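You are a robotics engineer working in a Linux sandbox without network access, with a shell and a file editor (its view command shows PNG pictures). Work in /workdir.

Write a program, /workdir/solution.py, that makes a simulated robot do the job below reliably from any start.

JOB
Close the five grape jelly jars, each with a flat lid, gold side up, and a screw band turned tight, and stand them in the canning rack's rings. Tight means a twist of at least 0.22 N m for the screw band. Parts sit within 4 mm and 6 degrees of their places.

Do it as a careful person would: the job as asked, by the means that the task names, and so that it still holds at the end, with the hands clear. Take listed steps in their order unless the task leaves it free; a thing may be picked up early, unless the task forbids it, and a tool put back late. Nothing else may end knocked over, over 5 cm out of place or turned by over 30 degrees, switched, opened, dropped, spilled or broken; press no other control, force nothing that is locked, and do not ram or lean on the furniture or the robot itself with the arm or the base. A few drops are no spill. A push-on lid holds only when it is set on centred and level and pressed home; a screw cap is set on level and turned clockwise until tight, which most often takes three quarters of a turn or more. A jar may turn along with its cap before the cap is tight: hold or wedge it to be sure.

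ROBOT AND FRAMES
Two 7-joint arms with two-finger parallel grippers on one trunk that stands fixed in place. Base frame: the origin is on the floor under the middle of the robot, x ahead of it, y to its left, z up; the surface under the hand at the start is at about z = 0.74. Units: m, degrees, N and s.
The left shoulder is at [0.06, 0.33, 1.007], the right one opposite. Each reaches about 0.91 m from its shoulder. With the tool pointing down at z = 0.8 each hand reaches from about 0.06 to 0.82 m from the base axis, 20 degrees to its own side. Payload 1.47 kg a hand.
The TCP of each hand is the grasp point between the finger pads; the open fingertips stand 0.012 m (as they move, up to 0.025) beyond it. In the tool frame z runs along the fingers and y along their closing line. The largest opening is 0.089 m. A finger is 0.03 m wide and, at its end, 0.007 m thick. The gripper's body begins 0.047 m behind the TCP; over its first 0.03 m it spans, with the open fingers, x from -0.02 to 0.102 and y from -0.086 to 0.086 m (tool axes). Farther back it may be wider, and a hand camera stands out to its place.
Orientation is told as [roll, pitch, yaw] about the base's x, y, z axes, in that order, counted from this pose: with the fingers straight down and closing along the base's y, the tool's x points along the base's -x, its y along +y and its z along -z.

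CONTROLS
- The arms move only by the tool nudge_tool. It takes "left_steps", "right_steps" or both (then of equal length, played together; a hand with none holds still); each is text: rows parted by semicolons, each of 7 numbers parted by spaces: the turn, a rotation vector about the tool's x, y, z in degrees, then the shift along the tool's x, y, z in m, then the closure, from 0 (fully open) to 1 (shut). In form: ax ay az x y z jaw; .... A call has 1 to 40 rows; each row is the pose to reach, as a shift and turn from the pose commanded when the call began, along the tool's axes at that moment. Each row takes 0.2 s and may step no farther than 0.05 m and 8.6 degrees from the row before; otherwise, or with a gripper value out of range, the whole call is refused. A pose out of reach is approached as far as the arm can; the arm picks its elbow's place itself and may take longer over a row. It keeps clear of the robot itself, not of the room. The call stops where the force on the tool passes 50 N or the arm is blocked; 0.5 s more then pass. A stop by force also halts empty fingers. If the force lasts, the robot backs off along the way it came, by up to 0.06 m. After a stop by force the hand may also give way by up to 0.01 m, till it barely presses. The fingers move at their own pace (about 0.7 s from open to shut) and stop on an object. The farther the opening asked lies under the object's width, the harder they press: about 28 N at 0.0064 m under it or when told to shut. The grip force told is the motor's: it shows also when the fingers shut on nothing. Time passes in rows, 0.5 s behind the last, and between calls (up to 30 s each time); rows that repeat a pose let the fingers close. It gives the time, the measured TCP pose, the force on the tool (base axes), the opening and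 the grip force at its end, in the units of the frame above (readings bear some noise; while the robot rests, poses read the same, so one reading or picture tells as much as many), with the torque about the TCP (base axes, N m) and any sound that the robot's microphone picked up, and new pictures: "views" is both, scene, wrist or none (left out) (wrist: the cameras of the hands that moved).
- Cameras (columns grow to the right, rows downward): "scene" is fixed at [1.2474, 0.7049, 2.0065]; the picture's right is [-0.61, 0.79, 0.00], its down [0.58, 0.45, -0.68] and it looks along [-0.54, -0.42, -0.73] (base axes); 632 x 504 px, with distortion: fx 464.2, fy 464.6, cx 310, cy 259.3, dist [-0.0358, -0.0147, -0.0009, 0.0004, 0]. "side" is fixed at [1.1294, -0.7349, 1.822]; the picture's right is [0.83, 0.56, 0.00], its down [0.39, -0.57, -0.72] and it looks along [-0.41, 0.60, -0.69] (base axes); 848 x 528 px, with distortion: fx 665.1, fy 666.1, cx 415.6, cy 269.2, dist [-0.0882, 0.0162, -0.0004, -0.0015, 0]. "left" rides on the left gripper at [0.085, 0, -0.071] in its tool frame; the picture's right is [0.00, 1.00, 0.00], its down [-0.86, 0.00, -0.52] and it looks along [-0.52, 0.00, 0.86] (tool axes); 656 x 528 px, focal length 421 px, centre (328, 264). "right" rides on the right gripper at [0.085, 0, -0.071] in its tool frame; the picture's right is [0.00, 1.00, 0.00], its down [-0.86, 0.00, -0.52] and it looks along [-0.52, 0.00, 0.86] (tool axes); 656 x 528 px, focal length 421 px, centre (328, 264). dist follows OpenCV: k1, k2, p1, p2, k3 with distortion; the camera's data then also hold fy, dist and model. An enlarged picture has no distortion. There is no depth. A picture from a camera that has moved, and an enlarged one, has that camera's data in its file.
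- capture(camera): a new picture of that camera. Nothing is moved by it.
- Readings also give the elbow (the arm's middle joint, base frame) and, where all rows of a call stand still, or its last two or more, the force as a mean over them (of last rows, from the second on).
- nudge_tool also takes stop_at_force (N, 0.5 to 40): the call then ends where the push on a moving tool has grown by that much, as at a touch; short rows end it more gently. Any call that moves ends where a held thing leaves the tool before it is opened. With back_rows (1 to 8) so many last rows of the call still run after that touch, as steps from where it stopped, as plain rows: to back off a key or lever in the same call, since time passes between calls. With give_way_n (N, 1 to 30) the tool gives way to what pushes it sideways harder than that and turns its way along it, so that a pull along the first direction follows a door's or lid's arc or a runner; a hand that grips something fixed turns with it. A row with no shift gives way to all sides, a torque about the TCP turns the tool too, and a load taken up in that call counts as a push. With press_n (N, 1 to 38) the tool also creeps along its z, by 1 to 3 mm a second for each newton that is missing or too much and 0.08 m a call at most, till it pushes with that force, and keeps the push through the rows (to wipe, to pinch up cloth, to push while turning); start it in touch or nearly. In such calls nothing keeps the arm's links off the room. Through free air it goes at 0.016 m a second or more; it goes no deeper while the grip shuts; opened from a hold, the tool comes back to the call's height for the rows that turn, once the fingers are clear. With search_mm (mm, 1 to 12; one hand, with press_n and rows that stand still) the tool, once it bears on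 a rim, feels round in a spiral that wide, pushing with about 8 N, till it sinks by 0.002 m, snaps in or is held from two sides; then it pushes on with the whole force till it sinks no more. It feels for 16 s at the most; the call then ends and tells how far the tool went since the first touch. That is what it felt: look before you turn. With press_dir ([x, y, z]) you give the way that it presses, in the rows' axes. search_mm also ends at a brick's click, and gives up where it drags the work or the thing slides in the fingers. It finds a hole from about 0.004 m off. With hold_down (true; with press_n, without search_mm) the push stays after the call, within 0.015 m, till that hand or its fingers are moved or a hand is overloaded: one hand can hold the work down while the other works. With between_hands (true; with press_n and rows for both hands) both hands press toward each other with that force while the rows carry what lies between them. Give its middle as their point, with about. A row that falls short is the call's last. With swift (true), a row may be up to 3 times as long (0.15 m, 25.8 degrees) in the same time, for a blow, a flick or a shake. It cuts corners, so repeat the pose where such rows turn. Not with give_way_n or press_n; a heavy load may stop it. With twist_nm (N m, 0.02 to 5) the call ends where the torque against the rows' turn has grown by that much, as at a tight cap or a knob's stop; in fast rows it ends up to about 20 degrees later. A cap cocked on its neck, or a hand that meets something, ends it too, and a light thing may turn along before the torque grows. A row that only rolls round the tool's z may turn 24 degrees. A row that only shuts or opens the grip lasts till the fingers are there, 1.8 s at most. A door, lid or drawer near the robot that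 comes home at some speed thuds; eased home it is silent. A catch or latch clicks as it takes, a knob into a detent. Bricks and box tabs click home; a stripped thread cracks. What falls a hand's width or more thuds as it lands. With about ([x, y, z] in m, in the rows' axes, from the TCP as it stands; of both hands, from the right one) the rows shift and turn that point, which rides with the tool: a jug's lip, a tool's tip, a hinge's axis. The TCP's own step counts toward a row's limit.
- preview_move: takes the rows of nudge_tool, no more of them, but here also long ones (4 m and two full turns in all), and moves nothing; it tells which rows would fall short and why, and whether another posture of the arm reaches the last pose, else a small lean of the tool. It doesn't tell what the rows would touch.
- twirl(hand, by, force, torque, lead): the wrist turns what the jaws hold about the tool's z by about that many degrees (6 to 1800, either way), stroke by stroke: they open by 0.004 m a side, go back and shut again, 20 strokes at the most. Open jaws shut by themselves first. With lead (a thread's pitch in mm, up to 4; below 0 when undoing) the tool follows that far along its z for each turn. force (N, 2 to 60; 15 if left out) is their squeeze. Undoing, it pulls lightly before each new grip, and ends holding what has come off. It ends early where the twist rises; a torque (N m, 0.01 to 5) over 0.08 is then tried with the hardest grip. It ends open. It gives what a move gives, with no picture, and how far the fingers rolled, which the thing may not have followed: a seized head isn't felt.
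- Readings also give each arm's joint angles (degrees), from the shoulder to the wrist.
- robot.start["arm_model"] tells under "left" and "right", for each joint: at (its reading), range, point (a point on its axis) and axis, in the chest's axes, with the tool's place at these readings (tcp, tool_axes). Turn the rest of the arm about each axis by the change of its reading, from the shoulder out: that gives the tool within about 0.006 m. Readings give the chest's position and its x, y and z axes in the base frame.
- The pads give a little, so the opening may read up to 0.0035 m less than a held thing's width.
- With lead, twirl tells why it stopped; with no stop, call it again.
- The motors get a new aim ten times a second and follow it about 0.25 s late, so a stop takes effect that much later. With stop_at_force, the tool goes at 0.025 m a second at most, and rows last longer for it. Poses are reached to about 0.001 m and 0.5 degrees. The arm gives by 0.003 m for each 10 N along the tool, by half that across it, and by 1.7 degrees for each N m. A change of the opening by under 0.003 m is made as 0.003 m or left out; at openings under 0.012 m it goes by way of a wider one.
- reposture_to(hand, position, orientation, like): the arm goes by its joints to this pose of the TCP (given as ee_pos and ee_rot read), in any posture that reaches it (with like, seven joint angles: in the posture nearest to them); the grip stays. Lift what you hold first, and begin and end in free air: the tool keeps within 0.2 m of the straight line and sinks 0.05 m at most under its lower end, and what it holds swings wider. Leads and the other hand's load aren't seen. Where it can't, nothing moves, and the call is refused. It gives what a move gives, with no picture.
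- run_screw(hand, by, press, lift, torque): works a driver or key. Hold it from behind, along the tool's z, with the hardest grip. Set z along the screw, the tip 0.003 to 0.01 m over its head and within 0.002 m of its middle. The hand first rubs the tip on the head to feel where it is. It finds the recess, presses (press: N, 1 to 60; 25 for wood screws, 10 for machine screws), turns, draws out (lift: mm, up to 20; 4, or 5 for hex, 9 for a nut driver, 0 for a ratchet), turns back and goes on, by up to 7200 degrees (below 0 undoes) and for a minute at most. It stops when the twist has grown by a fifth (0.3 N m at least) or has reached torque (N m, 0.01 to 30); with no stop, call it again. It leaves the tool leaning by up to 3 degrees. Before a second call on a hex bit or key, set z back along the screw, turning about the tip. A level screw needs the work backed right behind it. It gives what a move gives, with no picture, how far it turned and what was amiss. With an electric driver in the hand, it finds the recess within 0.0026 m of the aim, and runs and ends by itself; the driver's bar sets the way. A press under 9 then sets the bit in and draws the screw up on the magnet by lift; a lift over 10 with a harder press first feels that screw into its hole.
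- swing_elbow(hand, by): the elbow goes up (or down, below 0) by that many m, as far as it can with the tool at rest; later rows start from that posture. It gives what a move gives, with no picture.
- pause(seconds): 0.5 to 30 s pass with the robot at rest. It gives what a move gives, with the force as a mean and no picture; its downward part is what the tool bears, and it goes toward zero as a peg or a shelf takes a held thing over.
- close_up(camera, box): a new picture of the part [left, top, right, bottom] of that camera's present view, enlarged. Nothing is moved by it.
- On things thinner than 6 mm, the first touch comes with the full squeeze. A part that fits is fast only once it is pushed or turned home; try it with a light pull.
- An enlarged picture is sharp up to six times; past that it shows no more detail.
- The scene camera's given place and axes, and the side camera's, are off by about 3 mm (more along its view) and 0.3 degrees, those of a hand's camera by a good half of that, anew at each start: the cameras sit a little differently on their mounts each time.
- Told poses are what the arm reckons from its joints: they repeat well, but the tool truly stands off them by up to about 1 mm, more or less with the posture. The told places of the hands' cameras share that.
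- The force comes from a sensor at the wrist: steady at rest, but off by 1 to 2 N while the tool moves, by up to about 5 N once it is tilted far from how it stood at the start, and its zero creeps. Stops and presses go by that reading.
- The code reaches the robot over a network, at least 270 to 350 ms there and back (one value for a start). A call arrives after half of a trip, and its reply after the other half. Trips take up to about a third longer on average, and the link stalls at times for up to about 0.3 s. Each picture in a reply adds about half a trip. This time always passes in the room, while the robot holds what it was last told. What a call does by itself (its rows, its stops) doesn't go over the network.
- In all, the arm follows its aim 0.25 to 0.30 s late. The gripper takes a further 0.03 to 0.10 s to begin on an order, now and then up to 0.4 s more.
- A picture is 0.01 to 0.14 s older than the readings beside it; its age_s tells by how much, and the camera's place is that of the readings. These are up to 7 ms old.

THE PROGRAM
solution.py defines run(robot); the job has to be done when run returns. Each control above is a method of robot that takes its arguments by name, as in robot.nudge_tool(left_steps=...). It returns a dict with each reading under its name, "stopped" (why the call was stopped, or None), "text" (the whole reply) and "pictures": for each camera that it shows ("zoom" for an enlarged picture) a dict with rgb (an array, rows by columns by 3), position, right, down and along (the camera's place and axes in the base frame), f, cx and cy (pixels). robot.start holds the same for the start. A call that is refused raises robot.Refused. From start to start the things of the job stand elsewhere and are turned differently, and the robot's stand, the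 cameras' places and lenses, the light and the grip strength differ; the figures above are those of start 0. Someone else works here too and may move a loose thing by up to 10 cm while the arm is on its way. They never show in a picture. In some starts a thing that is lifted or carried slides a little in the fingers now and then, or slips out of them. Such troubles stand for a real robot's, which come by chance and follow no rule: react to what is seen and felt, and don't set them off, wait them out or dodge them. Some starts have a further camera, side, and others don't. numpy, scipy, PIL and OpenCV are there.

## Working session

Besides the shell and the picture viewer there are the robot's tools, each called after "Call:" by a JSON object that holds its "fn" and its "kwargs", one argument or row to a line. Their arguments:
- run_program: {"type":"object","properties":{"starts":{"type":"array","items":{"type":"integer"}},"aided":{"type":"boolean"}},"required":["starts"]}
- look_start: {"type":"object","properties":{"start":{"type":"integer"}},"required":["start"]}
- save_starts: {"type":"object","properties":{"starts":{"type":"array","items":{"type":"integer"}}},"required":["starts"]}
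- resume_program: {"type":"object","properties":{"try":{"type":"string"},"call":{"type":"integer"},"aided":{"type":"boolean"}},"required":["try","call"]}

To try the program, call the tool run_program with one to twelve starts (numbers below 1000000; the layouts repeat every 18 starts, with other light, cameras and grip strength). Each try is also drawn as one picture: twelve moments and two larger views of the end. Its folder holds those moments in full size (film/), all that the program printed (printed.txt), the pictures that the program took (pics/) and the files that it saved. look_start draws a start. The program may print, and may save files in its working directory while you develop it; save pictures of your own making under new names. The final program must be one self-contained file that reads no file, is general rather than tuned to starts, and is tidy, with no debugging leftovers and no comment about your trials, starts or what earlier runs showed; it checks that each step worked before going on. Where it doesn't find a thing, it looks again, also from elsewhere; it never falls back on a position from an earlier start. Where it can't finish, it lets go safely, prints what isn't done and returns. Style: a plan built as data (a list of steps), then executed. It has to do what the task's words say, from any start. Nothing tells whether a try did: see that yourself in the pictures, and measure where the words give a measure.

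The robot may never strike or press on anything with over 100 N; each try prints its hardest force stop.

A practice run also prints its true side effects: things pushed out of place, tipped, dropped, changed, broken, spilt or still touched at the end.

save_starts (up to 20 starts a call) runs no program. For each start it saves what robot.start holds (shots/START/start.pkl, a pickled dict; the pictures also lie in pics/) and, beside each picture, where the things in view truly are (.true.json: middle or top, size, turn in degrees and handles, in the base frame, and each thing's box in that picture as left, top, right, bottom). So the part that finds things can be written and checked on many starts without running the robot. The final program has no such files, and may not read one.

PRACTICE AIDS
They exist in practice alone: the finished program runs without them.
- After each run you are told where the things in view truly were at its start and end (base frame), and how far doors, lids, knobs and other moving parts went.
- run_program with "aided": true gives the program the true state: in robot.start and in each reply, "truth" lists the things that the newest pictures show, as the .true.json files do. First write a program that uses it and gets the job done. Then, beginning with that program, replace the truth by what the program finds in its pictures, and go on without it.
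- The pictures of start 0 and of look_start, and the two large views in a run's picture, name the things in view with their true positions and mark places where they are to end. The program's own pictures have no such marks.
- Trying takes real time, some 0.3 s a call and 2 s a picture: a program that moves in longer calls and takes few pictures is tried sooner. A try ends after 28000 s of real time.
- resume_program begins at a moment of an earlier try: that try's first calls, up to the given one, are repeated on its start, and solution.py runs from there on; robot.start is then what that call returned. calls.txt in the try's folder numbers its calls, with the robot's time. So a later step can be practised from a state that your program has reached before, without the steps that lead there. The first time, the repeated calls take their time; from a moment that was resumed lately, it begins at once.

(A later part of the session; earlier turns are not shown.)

```bash
cd /workdir && cat > c.sh <<'E'
#!/bin/bash
sed -e 's/ r[0-9]* / /' -e "s/{'stop_at_force': /{F/" -e 's/ tz [-0-9.]*//' -e "s/'stopped': 'stopped in//" -e 's/ t [0-9.]* / /' | if [ "$2" = j ]; then cat; else sed -e 's/ \[[-0-9]*\(,[-0-9]*\)\{6\}\]//'; fi | cut -c1-${1:-170}
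E
chmod +x c.sh; for s in 2 10; do echo "--- $s"; grep -m2 -B9 -A3 "TROUBLE.*aim" runs/020_start$s/log.txt | ./c.sh 330 j | head -16; done; echo --- 9; grep -m1 -B12 -A8 "TROUBLE.*aim" runs/020_start9/log.txt | ./c.sh 330 j
```

```text
--- 2
   rack 101 [0.629  0.041  0.7395] 173.6 score 0.84 moved [ 0.3 -0.   0.1] ERR [ 0.  -0.  -0.5] -0.4
102 repos l 1  [0.4204,0.4293,1.0199] [0.1,9.9,-179.8] [-0.3,0.2,-0.1] w 0.0889 0.1 [-3,-29,-12,137,-4,61,-12] 
103 nudge l 13  [0.4554,0.0801,0.9102] [-0.2,9.9,147.6] [-0.5,0.2,0.0] w 0.0889 0.0 [19,-3,14,133,1,40,0] 
   fit 104 band [0.4677 0.0915 0.8641] tilt 30.3 score 0.13 moved [11.2 11.9 17.6] ERR [ 12.1 250.   99.7] 0
   fit 104 lid [0.4529 0.0781 0.8331] tilt 0.2 score 0.11 moved [-3.6 -1.5 -2.9] ERR [-168.1  231.1   73.1] 0
   fit 104 jar [0.4536 0.0847 0.8484] tilt 2.0 score 0.08 moved [-3.   5.1 12.4] ERR [ -1.9 -53.6  12.4] 0
105 nudge l 4  [0.455,0.0811,0.9713] [-0.3,9.9,147.6] [-0.3,0.1,-0.3] w 0.0889 0.0 [19,-8,13,127,2,50,-2] 
106 repos l 1  [0.4056,0.0799,1.17] [0.0,31.3,-179.8] [-0.3,0.0,0.0] w 0.0889 0.0 [1,-34,32,120,1,63,32] 
108 nudge l 15  [0.6177,-0.1802,0.9501] [0.1,13.0,143.6] [-0.3,-0.3,0.0] w 0.0889 0.0 [37,67,34,21,-34,82,12] {' the arm can': 'row 12 (row 12: the arm is stretched; short by 0.033 m and 3.0 degrees)'}
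!!!! TROUBLE 108 the left hand did not reach its aim
== RECOVER call 108 stage 1
109 nudge l 1  [0.6183,-0.1799,0.9504] [0.1,13.1,143.6] [-0.3,0.0,0.0] w 0.0889 0.1 [37,67,34,21,-34,82,12] 
110 nudge l 2  [0.6172,-0.179,0.9566] [0.1,13.1,143.6] [-0.4,0.0,-0.1] w 0.0889 0.1 [37,67,34,22,-34,82,12] {' the arm can': 'row 1 (row 1: the arm is stretched; short by 0.007 m and 0.0 degrees)'}
!!!! TROUBLE 110 the left hand did not reach its aim
== RECOVER call 110 stage 1
111 nudge l 1  [0.6172,-0.179,0.9568] [0.1,13.1,143.6] [-0.3,0.1,-0.3] w 0.0889 0.0 [37,67,34,22,-34,82,12] 
--- 10
   rack 114 [0.6898 0.1329 0.7405] 174.7 score 0.78 moved [-0.3 -0.2 -0.4] ERR [ 1.8 -1.1  0.5] -0.3
115 repos l 1  [0.4198,0.4323,1.0204] [0.1,10.2,-179.9] [0.2,-0.1,0.2] w 0.0888 0.0 [-2,-29,-13,137,-4,61,-12] 
116 nudge l 13  [0.4869,0.1224,0.9097] [0.2,9.7,154.3] [0.0,0.0,0.0] w 0.0888 0.0 [16,-1,10,131,1,40,0] 
   fit 117 band [0.4852 0.1325 0.8359] tilt 1.1 score 0.36 moved [ -2.4   8.3 -10.6] ERR [  2.3  -7.5 -10.6] 52
   fit 117 lid [0.4855 0.1321 0.839 ] tilt 1.4 score 0.44 moved [-2.1  7.9  3. ] ERR [-0.5  0.1 -1. ] 0
   fit 117 jar [0.492  0.1182 0.8437] tilt 4.6 score 0.34 moved [ 4.3 -6.   7.7] ERR [5.5 2.  7.8] 0
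118 nudge l 5  [0.4872,0.1218,0.9704] [0.2,9.7,154.3] [0.2,-0.1,-0.1] w 0.0888 0.0 [16,-6,9,126,2,50,-1] 
119 repos l 1  [0.4375,0.1187,1.1705] [-0.2,31.0,180.0] [-0.1,-0.3,-0.3] w 0.0888 0.1 [-1,-32,28,120,1,61,27] 
121 nudge l 15  [0.6287,-0.1654,0.9248] [0.0,11.2,140.5] [-0.2,0.0,0.2] w 0.0888 0.1 [37,70,30,18,-29,82,6] {' the arm can': 'row 13 (row 13: the arm is stretched; short by 0.022 m and 2.0 degrees)'}
!!!! TROUBLE 121 the left hand did not reach its aim
== RECOVER call 121 stage 3
122 nudge l 1  [0.6286,-0.1652,0.9256] [0.0,11.2,140.5] [0.0,0.0,0.0] w 0.0888 0.0 [37,70,30,19,-29,82,6] 
123 nudge l 4  [0.6276,-0.1639,0.9326] [0.0,11.2,140.5] [0.0,-0.1,0.1] w 0.0888 0.0 [36,66,24,25,-23,80,6] {' the arm can': 'row 1 (row 1: the arm is stretched; short by 0.007 m and 0.0 degrees)'}
!!!! TROUBLE 123 the left hand did not reach its aim
== RECOVER call 123 stage 3
124 nudge l 1  [0.6281,-0.1639,0.9333] [0.0,11.2,140.5] [-0.1,-0.1,-0.1] w 0.0888 0.1 [36,67,24,23,-23,81,6] 
--- 9
180 nudge l 6  [0.5383,0.1477,0.9699] [0.1,0.0,159.1] [-0.5,-0.2,-0.8] w 0.0888 0.0 [27,8,-6,107,1,65,-1] 
181 repos l 1  [0.6577,0.231,0.9898] [-0.1,31.2,-180.0] [0.1,-1.4,0.2] w 0.0888 0.0 [-29,9,40,116,-24,28,28] 
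   rack 182 [0.7174 0.2284 0.7398] 1.1 score 0.85 moved [-0.3 -2.4 -3. ] ERR [ 1.4 -1.6 -0.2] 0.1
183 repos l 1  [0.4194,0.43,1.0197] [0.0,10.3,179.8] [0.1,-0.8,-0.4] w 0.0888 0.1 [-3,-29,-12,138,-4,61,-13] 
== FAULT before lay a lid on jar 2 call 183
== lay a lid on jar 2 call 183 real 753 in calls 702
184 repos 1  [0.5401,-0.1409,1.17] [0.0,31.1,-179.9] [-0.7,0.0,-0.6] w 0.0888 0.1 [2,-14,21,109,-8,56,26] r3 
   survey 185 ('lid', [(720, -137), (801, -92), (720, -47), (801, -2)]) ('band', [(559, -136), (640, -91), (558, -47), (639, -2)])
186 nudge 16  [0.7193,-0.046,0.8197] [0.2,10.0,-146.9] [-0.6,0.1,-0.4] w 0.0888 0.1 [11,54,19,66,-17,53,-2] r7 
   fit 187 lid [ 0.7201 -0.0448  0.7602] tilt 0.4 score 0.8 moved [0.1 2.2 0.2] ERR [0.1 0.2 0.2] 0
   FAULT slide [0.004, 0, 0] -10
188 nudge 13  [0.721,-0.0461,0.9056] [-0.3,2.4,-169.3] [-0.6,0.6,-0.1] w 0.0737 0.0 [21,69,14,20,-13,89,15] r4 {' the arm can': 'row 9 (row 9: the arm is stretched; short by 0.004 m and 8.0 degrees)'}
!!!! TROUBLE 188 the right hand did not reach its aim
== RECOVER call 188 stage 1
189 nudge l 1  [0.42,0.4297,1.02] [0.0,10.2,179.8] [0.0,-0.6,-0.2] w 0.0888 0.1 [-3,-29,-12,138,-4,61,-13] 
190 repos l 1  [0.42,0.4298,1.02] [0.0,10.2,179.8] [-0.2,-0.6,-0.3] w 0.0888 0.1 [-3,-29,-12,138,-4,61,-13] 
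191 nudge 1  [0.721,-0.0461,0.9056] [-0.3,2.4,-169.8] [-0.2,0.4,-0.3] w 0.0876 0.0 [21,69,14,21,-13,89,15] r1 
192 nudge 5  [0.7197,-0.0471,0.9123] [-0.3,2.4,-169.8] [-0.2,0.4,-0.2] w 0.0876 0.1 [21,67,12,23,-12,88,15] r1 {' the arm can': 'row 1 (row 1: the arm is stretched; short by 0.009 m and 0.0 degrees)'}
!!!! TROUBLE 192 the right hand did not reach its aim
== RECOVER call 192 stage 1
193 nudge l 1  [0.42,0.4297,1.02] [0.0,10.2,179.8] [-0.1,-0.7,-0.4] w 0.0888 0.1 [-3,-29,-12,138,-4,61,-13] 
```

```bash
cd /workdir && sed -n '/FAULT miss/,/TROUBLE/p' runs/020_start10/log.txt | ./c.sh 150 | head -48; echo; sed -n '/FAULT miss/,/== set a band/p' runs/020_start16/log.txt | grep -v "repos\|nudge l" | ./c.sh 150 | head -70
```

```text
   FAULT miss
75 nudge 2  [0.4939,0.1243,0.866] [0.2,-0.2,-88.8] [-0.1,-0.7,-0.3] w 0.0596 17.8 r3 
76 nudge 7 {F3.0} [0.4935,0.1242,0.8574] [0.2,-0.2,-88.3] [-0.1,-0.7,-0.5] w 0.0596 18.2 r5 
77 nudge 1  [0.4931,0.1238,0.8571] [0.1,0.0,-88.3] [-0.1,-0.7,-0.4] w 0.0732 0.0 r2 
78 nudge 5  [0.4926,0.1236,0.9175] [0.1,0.0,-88.3] [-0.1,-0.7,-0.6] w 0.0732 0.0 r2 
   fit 79 lid [0.4933 0.1249 0.8382] tilt 4.9 score 0.76 moved [5.6 5.  0.2] ERR [-0.6 -0.  -0.8] 5
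== centre the lid of jar 1 call 79 real 287 in calls 251
80 nudge 19  [0.488,0.1203,0.8693] [0.2,-0.2,-178.6] [-0.2,-0.6,-0.1] w 0.082 0.0 r5 
81 nudge 5 {F6} [0.4878,0.12,0.8503] [-0.4,0.3,-178.5] [-0.1,-0.8,-0.3] w 0.082 0.0 r2 
82 nudge 1  [0.488,0.1204,0.8505] [-0.4,0.3,-178.5] [0.5,0.0,-0.2] w 0.0624 16.6 r15 
83 nudge 1  [0.4879,0.12,0.8505] [-0.4,0.3,-178.5] [0.1,-0.6,0.2] w 0.076 0.1 r4 
84 nudge 20  [0.4877,0.1197,0.8699] [-0.2,-0.1,-88.7] [-0.3,-0.8,0.0] w 0.082 0.1 r5 
85 nudge 5 {F6} [0.4873,0.1197,0.8501] [0.2,-0.2,-88.2] [-0.3,-0.7,0.2] w 0.082 0.1 r2 
86 nudge 1  [0.4881,0.1202,0.8506] [0.3,-0.2,-88.3] [0.3,-2.1,0.3] w 0.0596 17.1 r4 
87 nudge 1  [0.4881,0.1202,0.8492] [0.3,-0.2,-88.2] [-0.2,-0.6,0.0] w 0.0736 0.2 r3 
88 nudge 4  [0.4878,0.1197,0.9005] [0.3,-0.2,-88.2] [-0.1,-0.8,-0.2] w 0.0736 0.0 r2 
   fit 89 lid [0.4878 0.1237 0.8367] tilt 1.0 score 0.68 moved [ 0.2  3.7 -1.3] ERR [-0.2 -1.3 -2.3] 4
== set a band on jar 1 call 89 real 331 in calls 295
90 nudge 28  [0.5048,-0.0546,0.8246] [0.2,-0.3,131.5] [-0.3,-0.8,0.0] w 0.0888 0.0 r11 
   fit 91 band [ 0.5086 -0.055   0.7642] tilt 0.3 score 0.82 moved [ 2.6  0.  -1.3] ERR [ 0.5  0.  -1.3] 0
92 nudge 3  [0.5092,-0.0554,0.7961] [-0.1,-0.1,131.5] [-0.2,-0.8,0.2] w 0.0797 0.1 r4 
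93 nudge 6 {F6} [0.509,-0.0543,0.7714] [-0.1,-0.1,131.5] [-0.3,-0.8,0.0] w 0.0797 0.1 r3 
94 nudge 1  [0.508,-0.0546,0.7717] [0.0,0.1,131.5] [-0.3,-0.8,0.0] w 0.0648 28.0 r3 
95 nudge 3  [0.5084,-0.0537,0.7865] [0.0,0.1,131.5] [-0.2,-0.7,-0.2] w 0.0648 27.5 r2 
96 nudge 31  [0.4894,0.0749,0.9129] [-0.1,0.1,-88.4] [-0.2,-1.0,-0.4] w 0.0648 28.4 r12 
   fit 97 band [0.4893 0.076  0.9054] tilt 0.4 score 0.77 moved [-0.   0.4  0. ] ERR [-0.6 -0.  -1.1] 0
   lvl 98 lid [0.4876 0.1242 0.8374] tilt 1.0 score 0.74 moved [-0.2  0.5 -0.6] ERR [-0.4 -0.8 -1.6] 4
99 nudge 5  [0.4873,0.1231,0.8778] [0.0,0.0,-88.3] [-0.3,-1.0,-0.3] w 0.0648 27.8 r4 
100 nudge 3  [0.4873,0.1228,0.8667] [-0.1,0.1,-88.4] [-0.1,-0.9,-0.1] w 0.0648 28.3 r2 
101 nudge 2  [0.4884,0.1234,0.8671] [0.0,0.1,-88.4] [-0.1,-0.9,-0.2] w 0.0648 28.0 r2 
102 nudge 2  [0.4872,0.123,0.8671] [0.4,0.1,-87.9] [0.0,-1.0,-0.3] w 0.0648 27.7 r2 
103 nudge 2  [0.4882,0.1233,0.8669] [-0.1,0.1,-88.4] [0.0,-0.9,-0.2] w 0.0648 27.7 r3 
104 nudge 11 {F5} [0.4881,0.1229,0.8563] [-0.1,0.0,-88.4] [0.0,-0.9,0.4] w 0.0648 26.8 r6 { row 11 (right hand): the force on the tool changed by as m
105 nudge 1  [0.4872,0.123,0.8562] [-0.1,0.0,-88.4] [-0.2,-1.0,-0.1] w 0.0788 0.1 r2 
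106 nudge 4  [0.4878,0.1225,0.9168] [-0.1,0.1,-88.4] [-0.2,-1.0,-0.4] w 0.0788 0.1 r1 
   fit 107 band [0.4862 0.1302 0.8331] tilt 11.0 score 0.42 moved [ -1.4   6.  -13.4] ERR [  2.3 -11.1 -13.3] 52
!!!! TROUBLE 107 the band does not sit on the neck

   FAULT miss
225 nudge 2  [0.4359,0.1319,0.8644] [-1.2,1.6,-85.0] [0.0,-0.1,0.1] w 0.0593 18.5 r2 
226 nudge 6 {F3.0} [0.4362,0.1319,0.8575] [-0.9,0.9,-85.1] [-0.1,0.0,0.4] w 0.0593 18.4 r4 
227 nudge 1  [0.4362,0.132,0.8577] [-0.9,0.9,-85.1] [0.0,0.1,0.4] w 0.0733 0.1 r2 
228 nudge 4  [0.4361,0.1326,0.9178] [-0.9,1.0,-85.1] [-0.2,0.2,0.1] w 0.0733 0.1 r2 
   fit 229 lid [0.4358 0.132  0.8392] tilt 1.1 score 0.59 moved [-0.4 14.   1.2] ERR [-0.2 -2.  -0.8] 0
!!!! TROUBLE 229 the lid does not lie on the jar
== RECOVER call 229 stage 1
232 nudge 1  [0.4362,0.1325,0.9174] [-0.9,0.9,-85.1] [-0.3,0.1,0.3] w 0.087 0.1 r1 
233 nudge 4  [0.4357,0.1319,0.9707] [-0.9,0.9,-85.1] [-0.2,0.5,0.2] w 0.087 0.1 r2 
   rack 236 [0.6036 0.1754 0.7387] -1.3 score 0.82 moved [-0.   0.1 -0.2] ERR [-1.4  0.4 -1.3] -0.3
   fit 239 band [0.4353 0.1225 0.8316] tilt 17.6 score 0.38 moved [ -0.9   4.5 -14.9] ERR [-104.5  174.4   66.5] 0
   fit 239 lid [0.438  0.129  0.8516] tilt 5.3 score 0.38 moved [ 1.8 10.9 15.6] ERR [ 2.2 -5.1 11.6] 0
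   fit 239 jar [0.4384 0.1268 0.854 ] tilt 14.0 score 0.32 moved [ 2.1  8.8 18. ] ERR [-3.5 16.8 19.4] 0
   fit 244 band [ 0.573  -0.1447  0.8392] tilt 22.6 score 0.24 moved [-12.   -9.7  -9. ] ERR [37.8 -6.4 74.4] 0
   fit 244 lid [ 0.576  -0.1431  0.8348] tilt 0.9 score 0.14 moved [-9.  -8.1 -2.9] ERR [-44.   41.9  74.8] 0
   fit 244 jar [ 0.5968 -0.1457  0.8209] tilt 0.1 score 0.04 moved [ 11.8 -10.7 -16.9] ERR [ 160.8 -265.7  -15.1] 0
   fit 246 band [ 0.644  -0.0916  0.8312] tilt 2.6 score 0.13 moved [ -9.    5.4 -17. ] ERR [105.8 -41.3  65.7] 0
   fit 246 lid [ 0.6476 -0.0914  0.8401] tilt 0.3 score 0.08 moved [-5.4  5.6  2.4] ERR [-53.4 -41.4  80.1] 0
   fit 246 jar [ 0.6639 -0.0993  0.8293] tilt 0.0 score 0.04 moved [10.9 -2.3 -8.5] ERR [ -14.1 -273.2  -11.7] 0
   fit 248 band [ 0.6414 -0.0226  0.8358] tilt 5.1 score 0.13 moved [-11.6  -0.6 -12.5] ERR [103.1  28.1  70.3] 0
   fit 248 lid [ 0.6451 -0.0289  0.8395] tilt 0.2 score 0.1 moved [-7.9 -6.9  1.7] ERR [-55.9  21.1  79.5] 0
   fit 248 jar [ 0.6638 -0.0286  0.8275] tilt 0.3 score 0.04 moved [ 10.8  -6.6 -10.3] ERR [ -14.3 -202.3  -13.5] 0
   fit 250 band [0.438  0.1255 0.8445] tilt 12.4 score 0.38 moved [ 3.  -9.5 -3.7] ERR [-98.9 177.   79.2] 0
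   fit 250 lid [0.4351 0.1339 0.8405] tilt 0.6 score 0.76 moved [ 0.1 -1.1  2.7] ERR [-0.9 -0.1  0.5] 0
   fit 250 jar [0.4413 0.1299 0.8552] tilt 11.5 score 0.3 moved [ 6.3 -5.1 17.5] ERR [-3.5  6.2 20.2] 0
   recovered stage 2 Fit(top=array([0.43513885, 0.1339452 , 0.836     ]), axis=array([0., 0., 1.]), score=0.0)
== centre the lid of jar 2 call 252 real 915 in calls 832
253 nudge 18  [0.435,0.1349,0.8707] [0.0,0.0,-173.8] [-0.3,0.8,0.3] w 0.0821 0.1 r5 
254 nudge 6 {F6} [0.4348,0.1341,0.8507] [0.0,0.0,-173.8] [-0.2,0.3,2.3] w 0.0825 0.7 r3 
255 nudge 1  [0.435,0.1354,0.8571] [0.3,0.4,-173.7] [0.1,1.4,1.8] w 0.0581 0.3 r4 { row 1 (right hand): the held thing left the tool; the commanded po
256 nudge 1  [0.4362,0.1357,0.8576] [0.0,0.8,-174.0] [-0.1,1.5,2.5] w 0.0536 0.0 r4 { row 1 (right hand): the held thing left the tool; the commanded 
257 nudge 1  [0.4361,0.1361,0.8598] [0.1,0.9,-174.1] [-1.2,0.4,7.6] w 0.0433 0.7 r3 
!!!! TROUBLE 257 the right fingers did not close on their part
== RECOVER call 257 stage 2
260 nudge 1  [0.4358,0.1361,0.8577] [0.0,0.5,-174.1] [-0.6,1.3,1.2] w 0.0574 0.1 r2 
261 nudge 7  [0.435,0.1354,0.9703] [-0.1,0.6,-174.1] [-0.2,0.6,-0.4] w 0.0574 0.1 r3 
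   rack 264 [0.6039 0.1753 0.7389] -1.2 score 0.81 moved [ 0.4 -0.1  0.1] ERR [-1.1  0.3 -1.1] -0.2
   fit 267 band [0.4348 0.1358 0.8351] tilt 6.2 score 0.47 moved [ -0.4   1.8 -11.4] ERR [-103.5  186.7   69.7] 0
   fit 267 lid [0.435  0.1363 0.8396] tilt 5.2 score 0.75 moved [-0.2  2.3  3.6] ERR [-1.1  0.4  0.6] 5
   fit 267 jar [0.4422 0.1308 0.8538] tilt 18.9 score 0.3 moved [ 7.  -3.1 17.8] ERR [-7.8  6.6 20.3] 0
   fit 271 lid [0.4352 0.1363 0.8396] tilt 5.0 score 0.76 moved [0.2 0.1 0. ] ERR [-0.8  0.5  0.6] 5
== RECOVER call 280 stage 2
284 nudge 1  [0.4198,-0.4294,1.0201] [0.0,10.2,179.9] [-0.2,0.3,-0.5] w 0.0711 0.2 r2 
   rack 288 [0.6036 0.1752 0.7384] -1.3 score 0.82 moved [-0.4 -0.  -0.4] ERR [-1.4  0.2 -1.6] -0.3
   fit 291 band [0.4399 0.1167 0.8349] tilt 25.4 score 0.42 moved [  3.9  -3.3 -11.6] ERR [-99.5 163.4  70.2] 0
   fit 291 lid [0.4379 0.1103 0.8396] tilt 5.3 score 0.74 moved [ 1.9 -9.7  3.6] ERR [-0.2  0.2  0.7] 4
   fit 291 jar [0.4453 0.1083 0.854 ] tilt 14.1 score 0.28 moved [  9.3 -11.7  18. ] ERR [-4.5  3.9 19.5] 0
   recovered stage 2 Fit(top=array([0.43792586, 0.11033105, 0.836     ]), axis=array([0., 0., 1.]), score=0.0)
   recovered stage 2 Fit(top=array([0.43792586, 0.11033105, 0.836     ]), axis=array([0., 0., 1.]), score=0.0)
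== centre the lid of jar 2 call 293 real 1037 in calls 946
294 nudge 17  [0.4373,0.1096,0.8692] [0.0,-0.1,-175.9] [-0.2,0.3,-0.5] w 0.0825 0.0 r6 
295 nudge 5 {F6} [0.4379,0.1099,0.8506] [0.0,-0.1,-175.4] [-0.1,0.1,0.0] w 0.0825 0.0 r3 
296 nudge 1  [0.4378,0.1112,0.8519] [-0.1,-0.3,-175.2] [-1.6,1.5,2.5] w 0.0597 16.7 r4 
297 nudge 1  [0.438,0.1103,0.8503] [-0.1,-0.3,-175.2] [0.0,0.2,-0.1] w 0.0737 0.1 r3 
298 nudge 16  [0.4379,0.1108,0.8704] [0.2,-0.1,-85.7] [-0.2,0.3,-0.2] w 0.0817 0.0 r4 
299 nudge 6 {F6} [0.4379,0.1098,0.8495] [0.2,-0.1,-85.7] [-0.3,0.3,-0.2] w 0.0817 0.1 r2 
300 nudge 1  [0.438,0.1101,0.8502] [0.2,0.1,-85.7] [2.2,1.0,1.5] w 0.0635 21.4 r15 
!!!! TROUBLE 300 the right fingers did not close on their part
== RECOVER call 300 stage 2
303 nudge 1  [0.4378,0.1101,0.8501] [0.2,0.1,-85.7] [0.0,0.2,-0.4] w 0.0779 0.0 r3 
304 nudge 7  [0.438,0.1098,0.9702] [0.3,0.1,-85.7] [-0.2,0.3,-0.3] w 0.0779 0.1 r4 
   rack 307 [0.6037 0.1752 0.7388] -1.4 score 0.82 moved [ 0.1 -0.   0.3] ERR [-1.3  0.2 -1.2] -0.4
   fit 310 band [0.4341 0.1137 0.8341] tilt 8.6 score 0.45 moved [ -3.8   3.3 -12.4] ERR [-104.8  162.8   68.7] 0
   fit 310 lid [0.4349 0.1119 0.8394] tilt 4.8 score 0.77 moved [-3.   1.5  3.4] ERR [-0.2  0.8  0.4] 4
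   fit 310 jar [0.4335 0.1061 0.854 ] tilt 11.9 score 0.27 moved [-4.4 -4.2 18. ] ERR [-3.   2.4 19. ] 0
   recovered stage 2 Fit(top=array([0.434926  , 0.11187821, 0.836     ]), axis=array([0., 0., 1.]), score=0.0)
== centre the lid of jar 2 call 312 real 1113 in calls 1019
313 nudge 17  [0.4344,0.1114,0.8718] [-0.2,0.1,-175.4] [0.0,0.7,-0.2] w 0.0821 0.0 r4 
314 nudge 6 {F6} [0.435,0.1122,0.8501] [-0.2,0.1,-175.4] [-0.1,0.6,-0.1] w 0.0821 0.1 r2 
```

```bash
cd /workdir && sed -n '/== FAULT/,/TROUBLE/p' runs/020_start14/log.txt | ./c.sh 170 | head -24; grep -A6 "== RECOVER" runs/020_start14/log.txt | ./c.sh 170 | head -8; echo --- 8; sed -n '/FAULT drop/,/== lay a lid/p' runs/020_start8/log.txt | grep -v "repos\|nudge r\|nudge 1 " | ./c.sh 210 | head -60
```

```text
== FAULT before centre the lid of jar 1 call 79
80 nudge 4  [0.473,0.0404,0.9697] [0.0,-0.5,-93.0] [-0.1,0.3,0.0] w 0.0733 0.1 r3 
81 repos 1  [0.4196,-0.4303,1.0197] [-0.2,10.1,179.6] [-0.4,0.3,-0.1] w 0.0733 0.1 r2 
82 nudge l 15  [0.4739,0.0392,0.8977] [0.0,-0.2,145.1] [0.1,0.4,-0.1] w 0.0888 0.0 
   fit 83 lid [0.4733 0.0409 0.8385] tilt 0.9 score 0.79 moved [0.5 1.  0.5] ERR [0.2 0.9 0.5] 0
84 nudge l 3  [0.4738,0.0413,0.8709] [-0.1,0.4,145.1] [0.4,0.1,0.2] w 0.0776 0.1 
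85 nudge l 14 {F6} [0.4729,0.0413,0.8077] [0.0,-0.3,145.1] [0.2,0.3,0.1] w 0.0776 0.1 
86 nudge l 1  [0.473,0.0411,0.808] [0.0,-0.2,145.1] [0.1,0.5,0.4] w 0.0621 27.5 
87 nudge l 3  [0.4727,0.0415,0.8228] [0.0,-0.2,145.1] [0.1,0.3,-4.0] w 0.0621 26.9 
88 nudge l 12  [0.4726,0.0644,0.8384] [-0.1,0.0,-162.8] [0.9,0.6,2.1] w 0.0589 27.0 
89 nudge l 1  [0.4727,0.0643,0.8384] [-0.1,0.0,-162.8] [1.1,0.3,2.0] w 0.0589 26.3 
!!!! TROUBLE 89 something slipped in the left hand
== RECOVER call 89 stage 2
90 nudge l 1  [0.4723,0.0645,0.8379] [-0.1,0.0,-162.8] [0.2,0.4,0.1] w 0.0723 0.0 
91 nudge l 8  [0.4724,0.0644,0.97] [-0.1,0.1,-162.8] [0.4,0.3,-0.1] w 0.0723 0.2 
92 repos l 1  [0.4196,0.43,1.0199] [-0.1,9.9,180.0] [0.3,0.4,0.1] w 0.0723 0.0 
93 nudge 1  [0.4199,-0.4297,1.0204] [0.0,9.9,179.9] [0.0,0.4,0.3] w 0.0872 0.1 r1 
94 repos 1  [0.4199,-0.4297,1.0204] [0.0,9.9,179.9] [0.1,0.4,0.3] w 0.0872 0.0 r1 
95 nudge l 1  [0.4203,0.429,1.0199] [-0.1,9.9,180.0] [0.4,0.4,0.3] w 0.0888 0.1 
--- 8
   FAULT drop from [0.458 0.249 0.858]
50 nudge l 1  [0.4579,0.2485,0.8289] [-0.1,0.1,168.3] [-0.2,-0.7,0.2] w 0.0738 0.7 
   TRUTH after drop [(' jar', [0.458, 0.245, 0.795], 4)]
53 nudge l 7  [0.4358,0.1771,0.8382] [0.3,0.3,158.0] [-0.2,-0.1,-0.1] w 0.0612 25.4 
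54 nudge l 5 {F5} [0.4356,0.1776,0.8371] [0.1,0.2,158.0] [0.0,0.3,-3.9] w 0.0609 24.0 { row 2 (left hand): the force on the tool changed by as much as was asked; the commanded pose now li', ' (left hand)': "the
!!!! TROUBLE 54 something is in the way of setting a part down
== RECOVER call 54 stage 0
55 nudge l 10  [0.4754,0.3017,0.8458] [0.0,0.1,176.0] [-0.4,-0.9,-0.4] w 0.0595 21.0 
56 nudge l 1  [0.4753,0.3016,0.8457] [0.0,0.2,176.0] [-0.4,-0.4,-0.5] w 0.0595 21.2 
!!!! TROUBLE 56 something slipped in the left hand
57 nudge l 1  [0.4754,0.3016,0.8449] [0.0,0.2,176.0] [-0.1,-0.1,0.1] w 0.0731 0.5 
58 nudge l 8  [0.4754,0.301,0.9705] [0.0,0.2,176.0] [0.0,0.2,-0.1] w 0.0731 0.0 
62 nudge l 1  [0.4203,0.4301,1.0201] [0.0,10.1,-179.9] [0.0,-0.1,-0.1] w 0.0889 0.0 
   rack 64 [0.5933 0.0971 0.739 ] 1.4 score 0.81 moved [-1.7 -0.4  2.4] ERR [ 0.3 -0.9 -1. ] 0.4
   recovered stage 0 None
== bring jar 1 to the work place call 65 real 223 in calls 187
   survey 69 ('jar', [(650, 315), (589, 407), (481, 472), (680, 494), (473, 277)])
72 nudge l 15  [0.4731,0.2775,0.9043] [0.3,0.1,142.9] [0.0,0.3,0.1] w 0.0889 0.0 
   fit 73 jar [0.4715 0.2748 0.8393] tilt 15.7 score 0.75 moved [-1.5 -2.2 -4.7] ERR [ 0.8 -0.6 -0.9] 16
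74 nudge l 6  [0.4732,0.2831,0.8832] [-14.6,-6.3,142.8] [0.1,0.0,0.1] w 0.078 0.0 
75 nudge l 16 {F6} [0.474,0.2821,0.8588] [-14.4,-6.3,143.4] [-0.3,0.5,1.8] w 0.078 0.3 { row 8 (left hand): the force on the tool changed by as much as was asked; the commanded pose now li', ' (left hand)': "th
!!!! TROUBLE 75 the fingers came down on something
== RECOVER call 75 stage 0
76 nudge l 1  [0.4741,0.2822,0.8589] [-14.5,-6.3,143.3] [0.1,0.5,-0.2] w 0.0889 0.0 
77 nudge l 7  [0.4735,0.2821,0.9696] [-14.5,-6.3,143.3] [-0.1,0.2,-0.5] w 0.0889 0.1 
   rack 82 [0.5932 0.0972 0.7389] 1.3 score 0.82 moved [-0.1  0.2 -0.1] ERR [ 0.2 -0.8 -1.1] 0.3
   recovered stage 0 None
== bring jar 1 to the work place call 83 real 264 in calls 228
   survey 85 ('jar', [(475, 283), (651, 315), (590, 407), (481, 473), (681, 494)])
88 nudge l 12  [0.4766,0.2845,0.9049] [0.0,0.3,-156.5] [0.0,0.0,0.0] w 0.0889 0.0 
   fit 89 jar [0.4716 0.2752 0.8398] tilt 16.6 score 0.76 moved [-3.4 -7.8 -4.2] ERR [ 0.8  0.5 -0.2] 16
90 nudge l 6  [0.4722,0.283,0.8843] [-13.7,9.7,-158.5] [0.1,0.1,0.3] w 0.078 0.1 
91 nudge l 16 {F6} [0.4746,0.2826,0.8586] [-13.4,9.8,-159.1] [-0.2,-0.3,2.2] w 0.078 0.5 { row 8 (left hand): the force on the tool changed by as much as was asked; the commanded pose now li', ' (left hand)': "
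!!!! TROUBLE 91 the fingers came down on something
== RECOVER call 91 stage 0
92 nudge l 1  [0.4734,0.2841,0.8576] [-13.9,9.5,-158.7] [0.0,0.5,0.2] w 0.0889 0.0 
93 nudge l 7  [0.4731,0.2844,0.9707] [-13.9,9.6,-158.7] [0.0,0.2,-0.1] w 0.0889 0.2 
   rack 98 [0.5932 0.0973 0.7387] 1.4 score 0.82 moved [ 0.   0.1 -0.2] ERR [ 0.2 -0.7 -1.3] 0.4
   recovered stage 0 None
== bring jar 1 to the work place call 99 real 300 in calls 263
   survey 101 ('jar', [(474, 283), (650, 315), (588, 408), (480, 471), (680, 494)])
104 nudge l 19  [0.474,0.283,0.905] [-0.3,-0.2,113.4] [-0.1,0.3,0.1] w 0.0889 0.2 
   fit 105 jar [0.4715 0.2745 0.8399] tilt 15.2 score 0.74 moved [-2.5 -8.5 -4.1] ERR [ 0.4 -1.3 -0.4] 16
106 nudge l 6  [0.4735,0.2822,0.8817] [-8.8,-12.4,113.4] [0.1,0.3,-0.1] w 0.078 0.0 
107 nudge l 16 {F6} [0.4733,0.282,0.8108] [-8.8,-12.4,113.4] [0.3,0.2,-0.2] w 0.078 0.1 
108 nudge l 1  [0.4733,0.2822,0.811] [-8.8,-12.2,113.4] [0.2,0.6,0.0] w 0.0612 25.8 
109 nudge l 3  [0.4731,0.2814,0.8265] [-8.8,-12.2,113.4] [0.0,0.3,-3.7] w 0.0612 26.2 
110 nudge l 19  [0.4468,0.0005,0.8351] [0.2,0.1,119.5] [0.0,0.3,-3.7] w 0.0612 25.5 
111 nudge l 5 {F5} [0.4472,0.0003,0.818] [0.2,0.1,119.4] [0.0,0.3,-3.9] w 0.0612 25.4 
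112 nudge l 18 {F3.0} [0.4481,-0.0003,0.8067] [0.2,0.2,119.5] [0.0,0.1,-2.7] w 0.0612 25.4 { row 11 (left hand): the force on the tool changed by as much as was asked; the commanded pose now l', ' (left hand)':
113 nudge l 1  [0.4482,-0.0004,0.8067] [0.2,0.1,119.5] [-0.2,0.3,0.3] w 0.0749 0.0 
114 nudge l 5  [0.4474,-0.0005,0.8856] [0.2,0.1,119.4] [0.0,0.5,0.0] w 0.0749 0.1 
   fit 115 jar [0.4472 0.0011 0.8353] tilt 1.1 score 0.78 moved [-0.8  1.1 -0.7] ERR [ 0.6 -0.7 -0.7] 0
116 nudge l 1  [0.4475,-0.0004,0.8856] [0.2,0.1,119.7] [0.0,0.4,-0.1] w 0.0889 0.1 
117 nudge l 6  [0.4475,-0.0001,0.9703] [0.2,0.2,119.7] [0.0,0.3,-0.1] w 0.0889 0.0 
   rack 119 [0.5931 0.0974 0.7389] 1.5 score 0.82 moved [-0.1  0.1  0.3] ERR [ 0.1 -0.6 -1.1] 0.5
== lay a lid on jar 1 call 120 real 356 in calls 318
   FAULT drop from [0.557 0.1   0.886]
344 nudge l 1  [0.5575,0.0996,0.8796] [-0.2,0.2,119.5] [0.0,0.3,-0.3] w 0.0773 0.1 
   TRUTH after drop [(' lid', [0.558, 0.1, 0.868], 0), (' jar', [0.558, 0.1, 0.82], 0), ('band', [0.558, 0.1, 0.863], 0)]
```

```bash
cd /workdir && grep -h "FAULT drop\|TRUTH" runs/020_start{0,1,5,13,16}/log.txt | cut -c1-260; echo --- 13; sed -n '/FAULT drop/,$p' runs/020_start13/log.txt | grep -B7 TROUBLE | grep -v "repos\|^--\|RECOVER" | ./c.sh 150 | sed -n 5,48p
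```

```text
   FAULT drop from [ 0.668 -0.005  0.775]
   TRUTH after drop [(' jar', [0.484, 0.118, 0.788], 0), ('band', [0.508, -0.005, 0.757], 0)]
   FAULT drop from [ 0.584 -0.018  0.788]
   TRUTH after drop [(' lid', [0.582, 0.011, 0.757], 17), (' jar', [0.484, 0.118, 0.788], 0)]
   FAULT drop from [ 0.458 -0.056  0.779]
   TRUTH after drop [(' lid', [0.456, 0.12, 0.836], 0), (' jar', [0.456, 0.12, 0.788], 0)]
   FAULT drop from [ 0.5   -0.015  0.787]
   TRUTH after drop [(' lid', [0.458, 0.118, 0.836], 0), (' jar', [0.458, 0.118, 0.788], 0), ('band', [0.5, -0.013, 0.756], 13)]
   TRUTH after push [(' lid', [0.484, 0.119, 0.836], 0), (' jar', [0.484, 0.119, 0.788], 0), ('band', [0.484, 0.119, 0.831], 0)]
   FAULT drop from [0.484 0.12  0.853]
   TRUTH after drop [(' lid', [0.483, 0.12, 0.836], 0), (' jar', [0.483, 0.12, 0.788], 0), ('band', [0.483, 0.12, 0.831], 0)]
   FAULT drop from [0.492 0.138 0.887]
   TRUTH after drop [(' lid', [0.47, 0.079, 0.75], 20), (' jar', [0.484, 0.198, 0.788], 0), ('band', [0.53, 0.11, 0.753], 8), ('band', [0.517, -0.183, 0.755], 11)]
   FAULT drop from [0.679 0.172 0.885]
   TRUTH after drop []
--- 13
74 nudge 1  [0.4895,0.1381,0.9012] [0.3,10.6,-83.9] [-0.2,-1.0,0.0] w 0.0528 0.0 r2 
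!!!! TROUBLE 74 something slipped in the right hand
125 nudge 14  [0.4704,0.0804,0.8201] [-0.3,0.0,-145.4] [-0.1,-0.5,0.2] w 0.0889 0.0 r4 
   fit 126 lid [0.4696 0.0793 0.7517] tilt 19.7 score 0.69 moved [-2.4  1.3 -8.3] ERR [ 0.1 -0.2 -0.2] 20
127 nudge 11  [0.4668,0.0824,0.7976] [19.5,2.4,-144.4] [0.3,0.5,0.1] w 0.0737 0.1 r4 
128 nudge 8 {F6} [0.4652,0.0855,0.768] [19.3,2.2,-144.5] [-1.8,1.8,4.8] w 0.0752 1.7 r2 
129 nudge 1  [0.4663,0.0849,0.7696] [19.3,2.7,-144.4] [-1.8,1.0,8.1] w 0.0589 4.8 r11 
130 nudge 1  [0.466,0.0872,0.772] [19.4,2.9,-144.5] [-2.7,2.0,12.1] w 0.0486 4.1 r5 
131 nudge 1  [0.466,0.0876,0.7714] [19.2,3.0,-144.6] [-1.4,3.6,9.6] w 0.0509 2.2 r5 
!!!! TROUBLE 131 the right fingers did not close on their part
   survey 175 ('lid', [(669, -135), (749, -91), (669, -46), (749, -1), (478, 76)]) ('band', [(518, -183), (586, -91), (506, -46), (587, -1), (530, 105
176 nudge 16  [0.4792,0.0766,0.8205] [0.2,0.2,-145.8] [-0.3,-0.3,-0.2] w 0.0889 0.1 r5 
   fit 177 lid [0.4703 0.0802 0.7513] tilt 19.2 score 0.68 moved [-7.7  4.2 -8.7] ERR [-0.2 -0.3 -0.6] 19
178 nudge 11  [0.4676,0.0835,0.7975] [19.0,2.3,-144.7] [0.5,1.0,0.5] w 0.0741 0.1 r3 
179 nudge 8 {F6} [0.4669,0.0848,0.7698] [18.7,2.5,-144.5] [-0.1,0.7,2.7] w 0.0745 0.3 r3 { row 8 (right hand): the force on the tool changed by as muc
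!!!! TROUBLE 179 the fingers came down on something
   survey 201 ('jar', [(689, 462), (603, 529), (728, 588), (543, 620), (485, 197)])
202 nudge l 11  [0.4848,0.1963,0.9043] [0.0,0.1,162.6] [-0.1,0.1,0.6] w 0.0889 0.0 
   fit 203 jar [0.4836 0.1982 0.8348] tilt 0.4 score 0.72 moved [-1.4  1.2 -9.2] ERR [-0.6 -0.1 -1.2] 0
204 nudge l 3  [0.484,0.198,0.8665] [0.0,0.0,162.6] [0.1,0.1,0.4] w 0.0779 0.0 
205 nudge l 14 {F6} [0.4838,0.1984,0.805] [0.0,0.1,162.7] [0.2,0.2,0.4] w 0.0779 0.1 
206 nudge l 1  [0.4839,0.1984,0.8052] [0.0,0.1,162.7] [0.2,0.2,0.5] w 0.0 18.4 
!!!! TROUBLE 206 the left fingers did not close on their part
   survey 246 ('lid', [(669, -135), (749, -91), (669, -46), (749, -1), (473, 79)]) ('band', [(518, -183), (586, -91), (506, -46), (587, -1), (530, 105
247 nudge 14  [0.4722,0.0799,0.8206] [0.1,0.1,-145.4] [-0.2,-0.4,0.0] w 0.0885 0.1 r7 
   fit 248 lid [0.4702 0.0802 0.7518] tilt 19.3 score 0.69 moved [-2.8  1.2 -8.2] ERR [-0.3 -0.3 -0.1] 19
249 nudge 11  [0.4674,0.0834,0.7978] [18.9,2.6,-144.5] [0.3,0.5,0.3] w 0.0745 0.0 r5 
250 nudge 8 {F6} [0.4672,0.0857,0.7695] [19.0,2.8,-144.4] [-1.3,0.2,3.2] w 0.0749 0.1 r4 { row 8 (right hand): the force on the tool changed by as muc
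!!!! TROUBLE 250 the fingers came down on something
   survey 294 ('lid', [(670, -135), (750, -91), (669, -46), (749, -1), (479, 76)]) ('band', [(518, -183), (586, -91), (506, -46), (587, -1), (530, 106
295 nudge 16  [0.4796,0.0774,0.8215] [0.0,0.0,-145.8] [-0.3,-0.5,-0.2] w 0.0889 0.1 r5 
   fit 296 lid [0.4703 0.0801 0.7513] tilt 19.0 score 0.71 moved [-8.7  4.1 -8.7] ERR [-0.3 -0.4 -0.6] 19
297 nudge 11  [0.4675,0.0836,0.797] [18.9,3.0,-144.9] [0.4,0.6,0.1] w 0.0737 0.0 r4 
298 nudge 8 {F6} [0.4663,0.0858,0.7687] [18.5,2.6,-144.1] [0.5,-0.3,2.1] w 0.0741 0.1 r3 { row 8 (right hand): the force on the tool changed by as muc
!!!! TROUBLE 298 the fingers came down on something
   survey 342 ('lid', [(669, -135), (749, -90), (669, -46), (749, -1), (479, 76)]) ('band', [(518, -183), (586, -91), (506, -46), (587, -1), (530, 106
343 nudge 16  [0.4793,0.0758,0.8211] [0.0,0.0,-145.8] [0.2,-0.3,0.0] w 0.0882 0.0 r5 
   fit 344 lid [0.4701 0.08   0.7515] tilt 19.2 score 0.69 moved [-8.9  4.  -8.5] ERR [-0.4 -0.4 -0.4] 19
345 nudge 11  [0.4666,0.0829,0.7972] [19.3,2.5,-144.4] [0.8,0.7,0.2] w 0.0741 0.1 r4 
346 nudge 8 {F6} [0.4661,0.0852,0.7685] [18.5,2.6,-144.7] [0.2,0.4,2.5] w 0.0745 0.2 r3 { row 8 (right hand): the force on the tool changed by as much
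!!!! TROUBLE 346 the fingers came down on something
```

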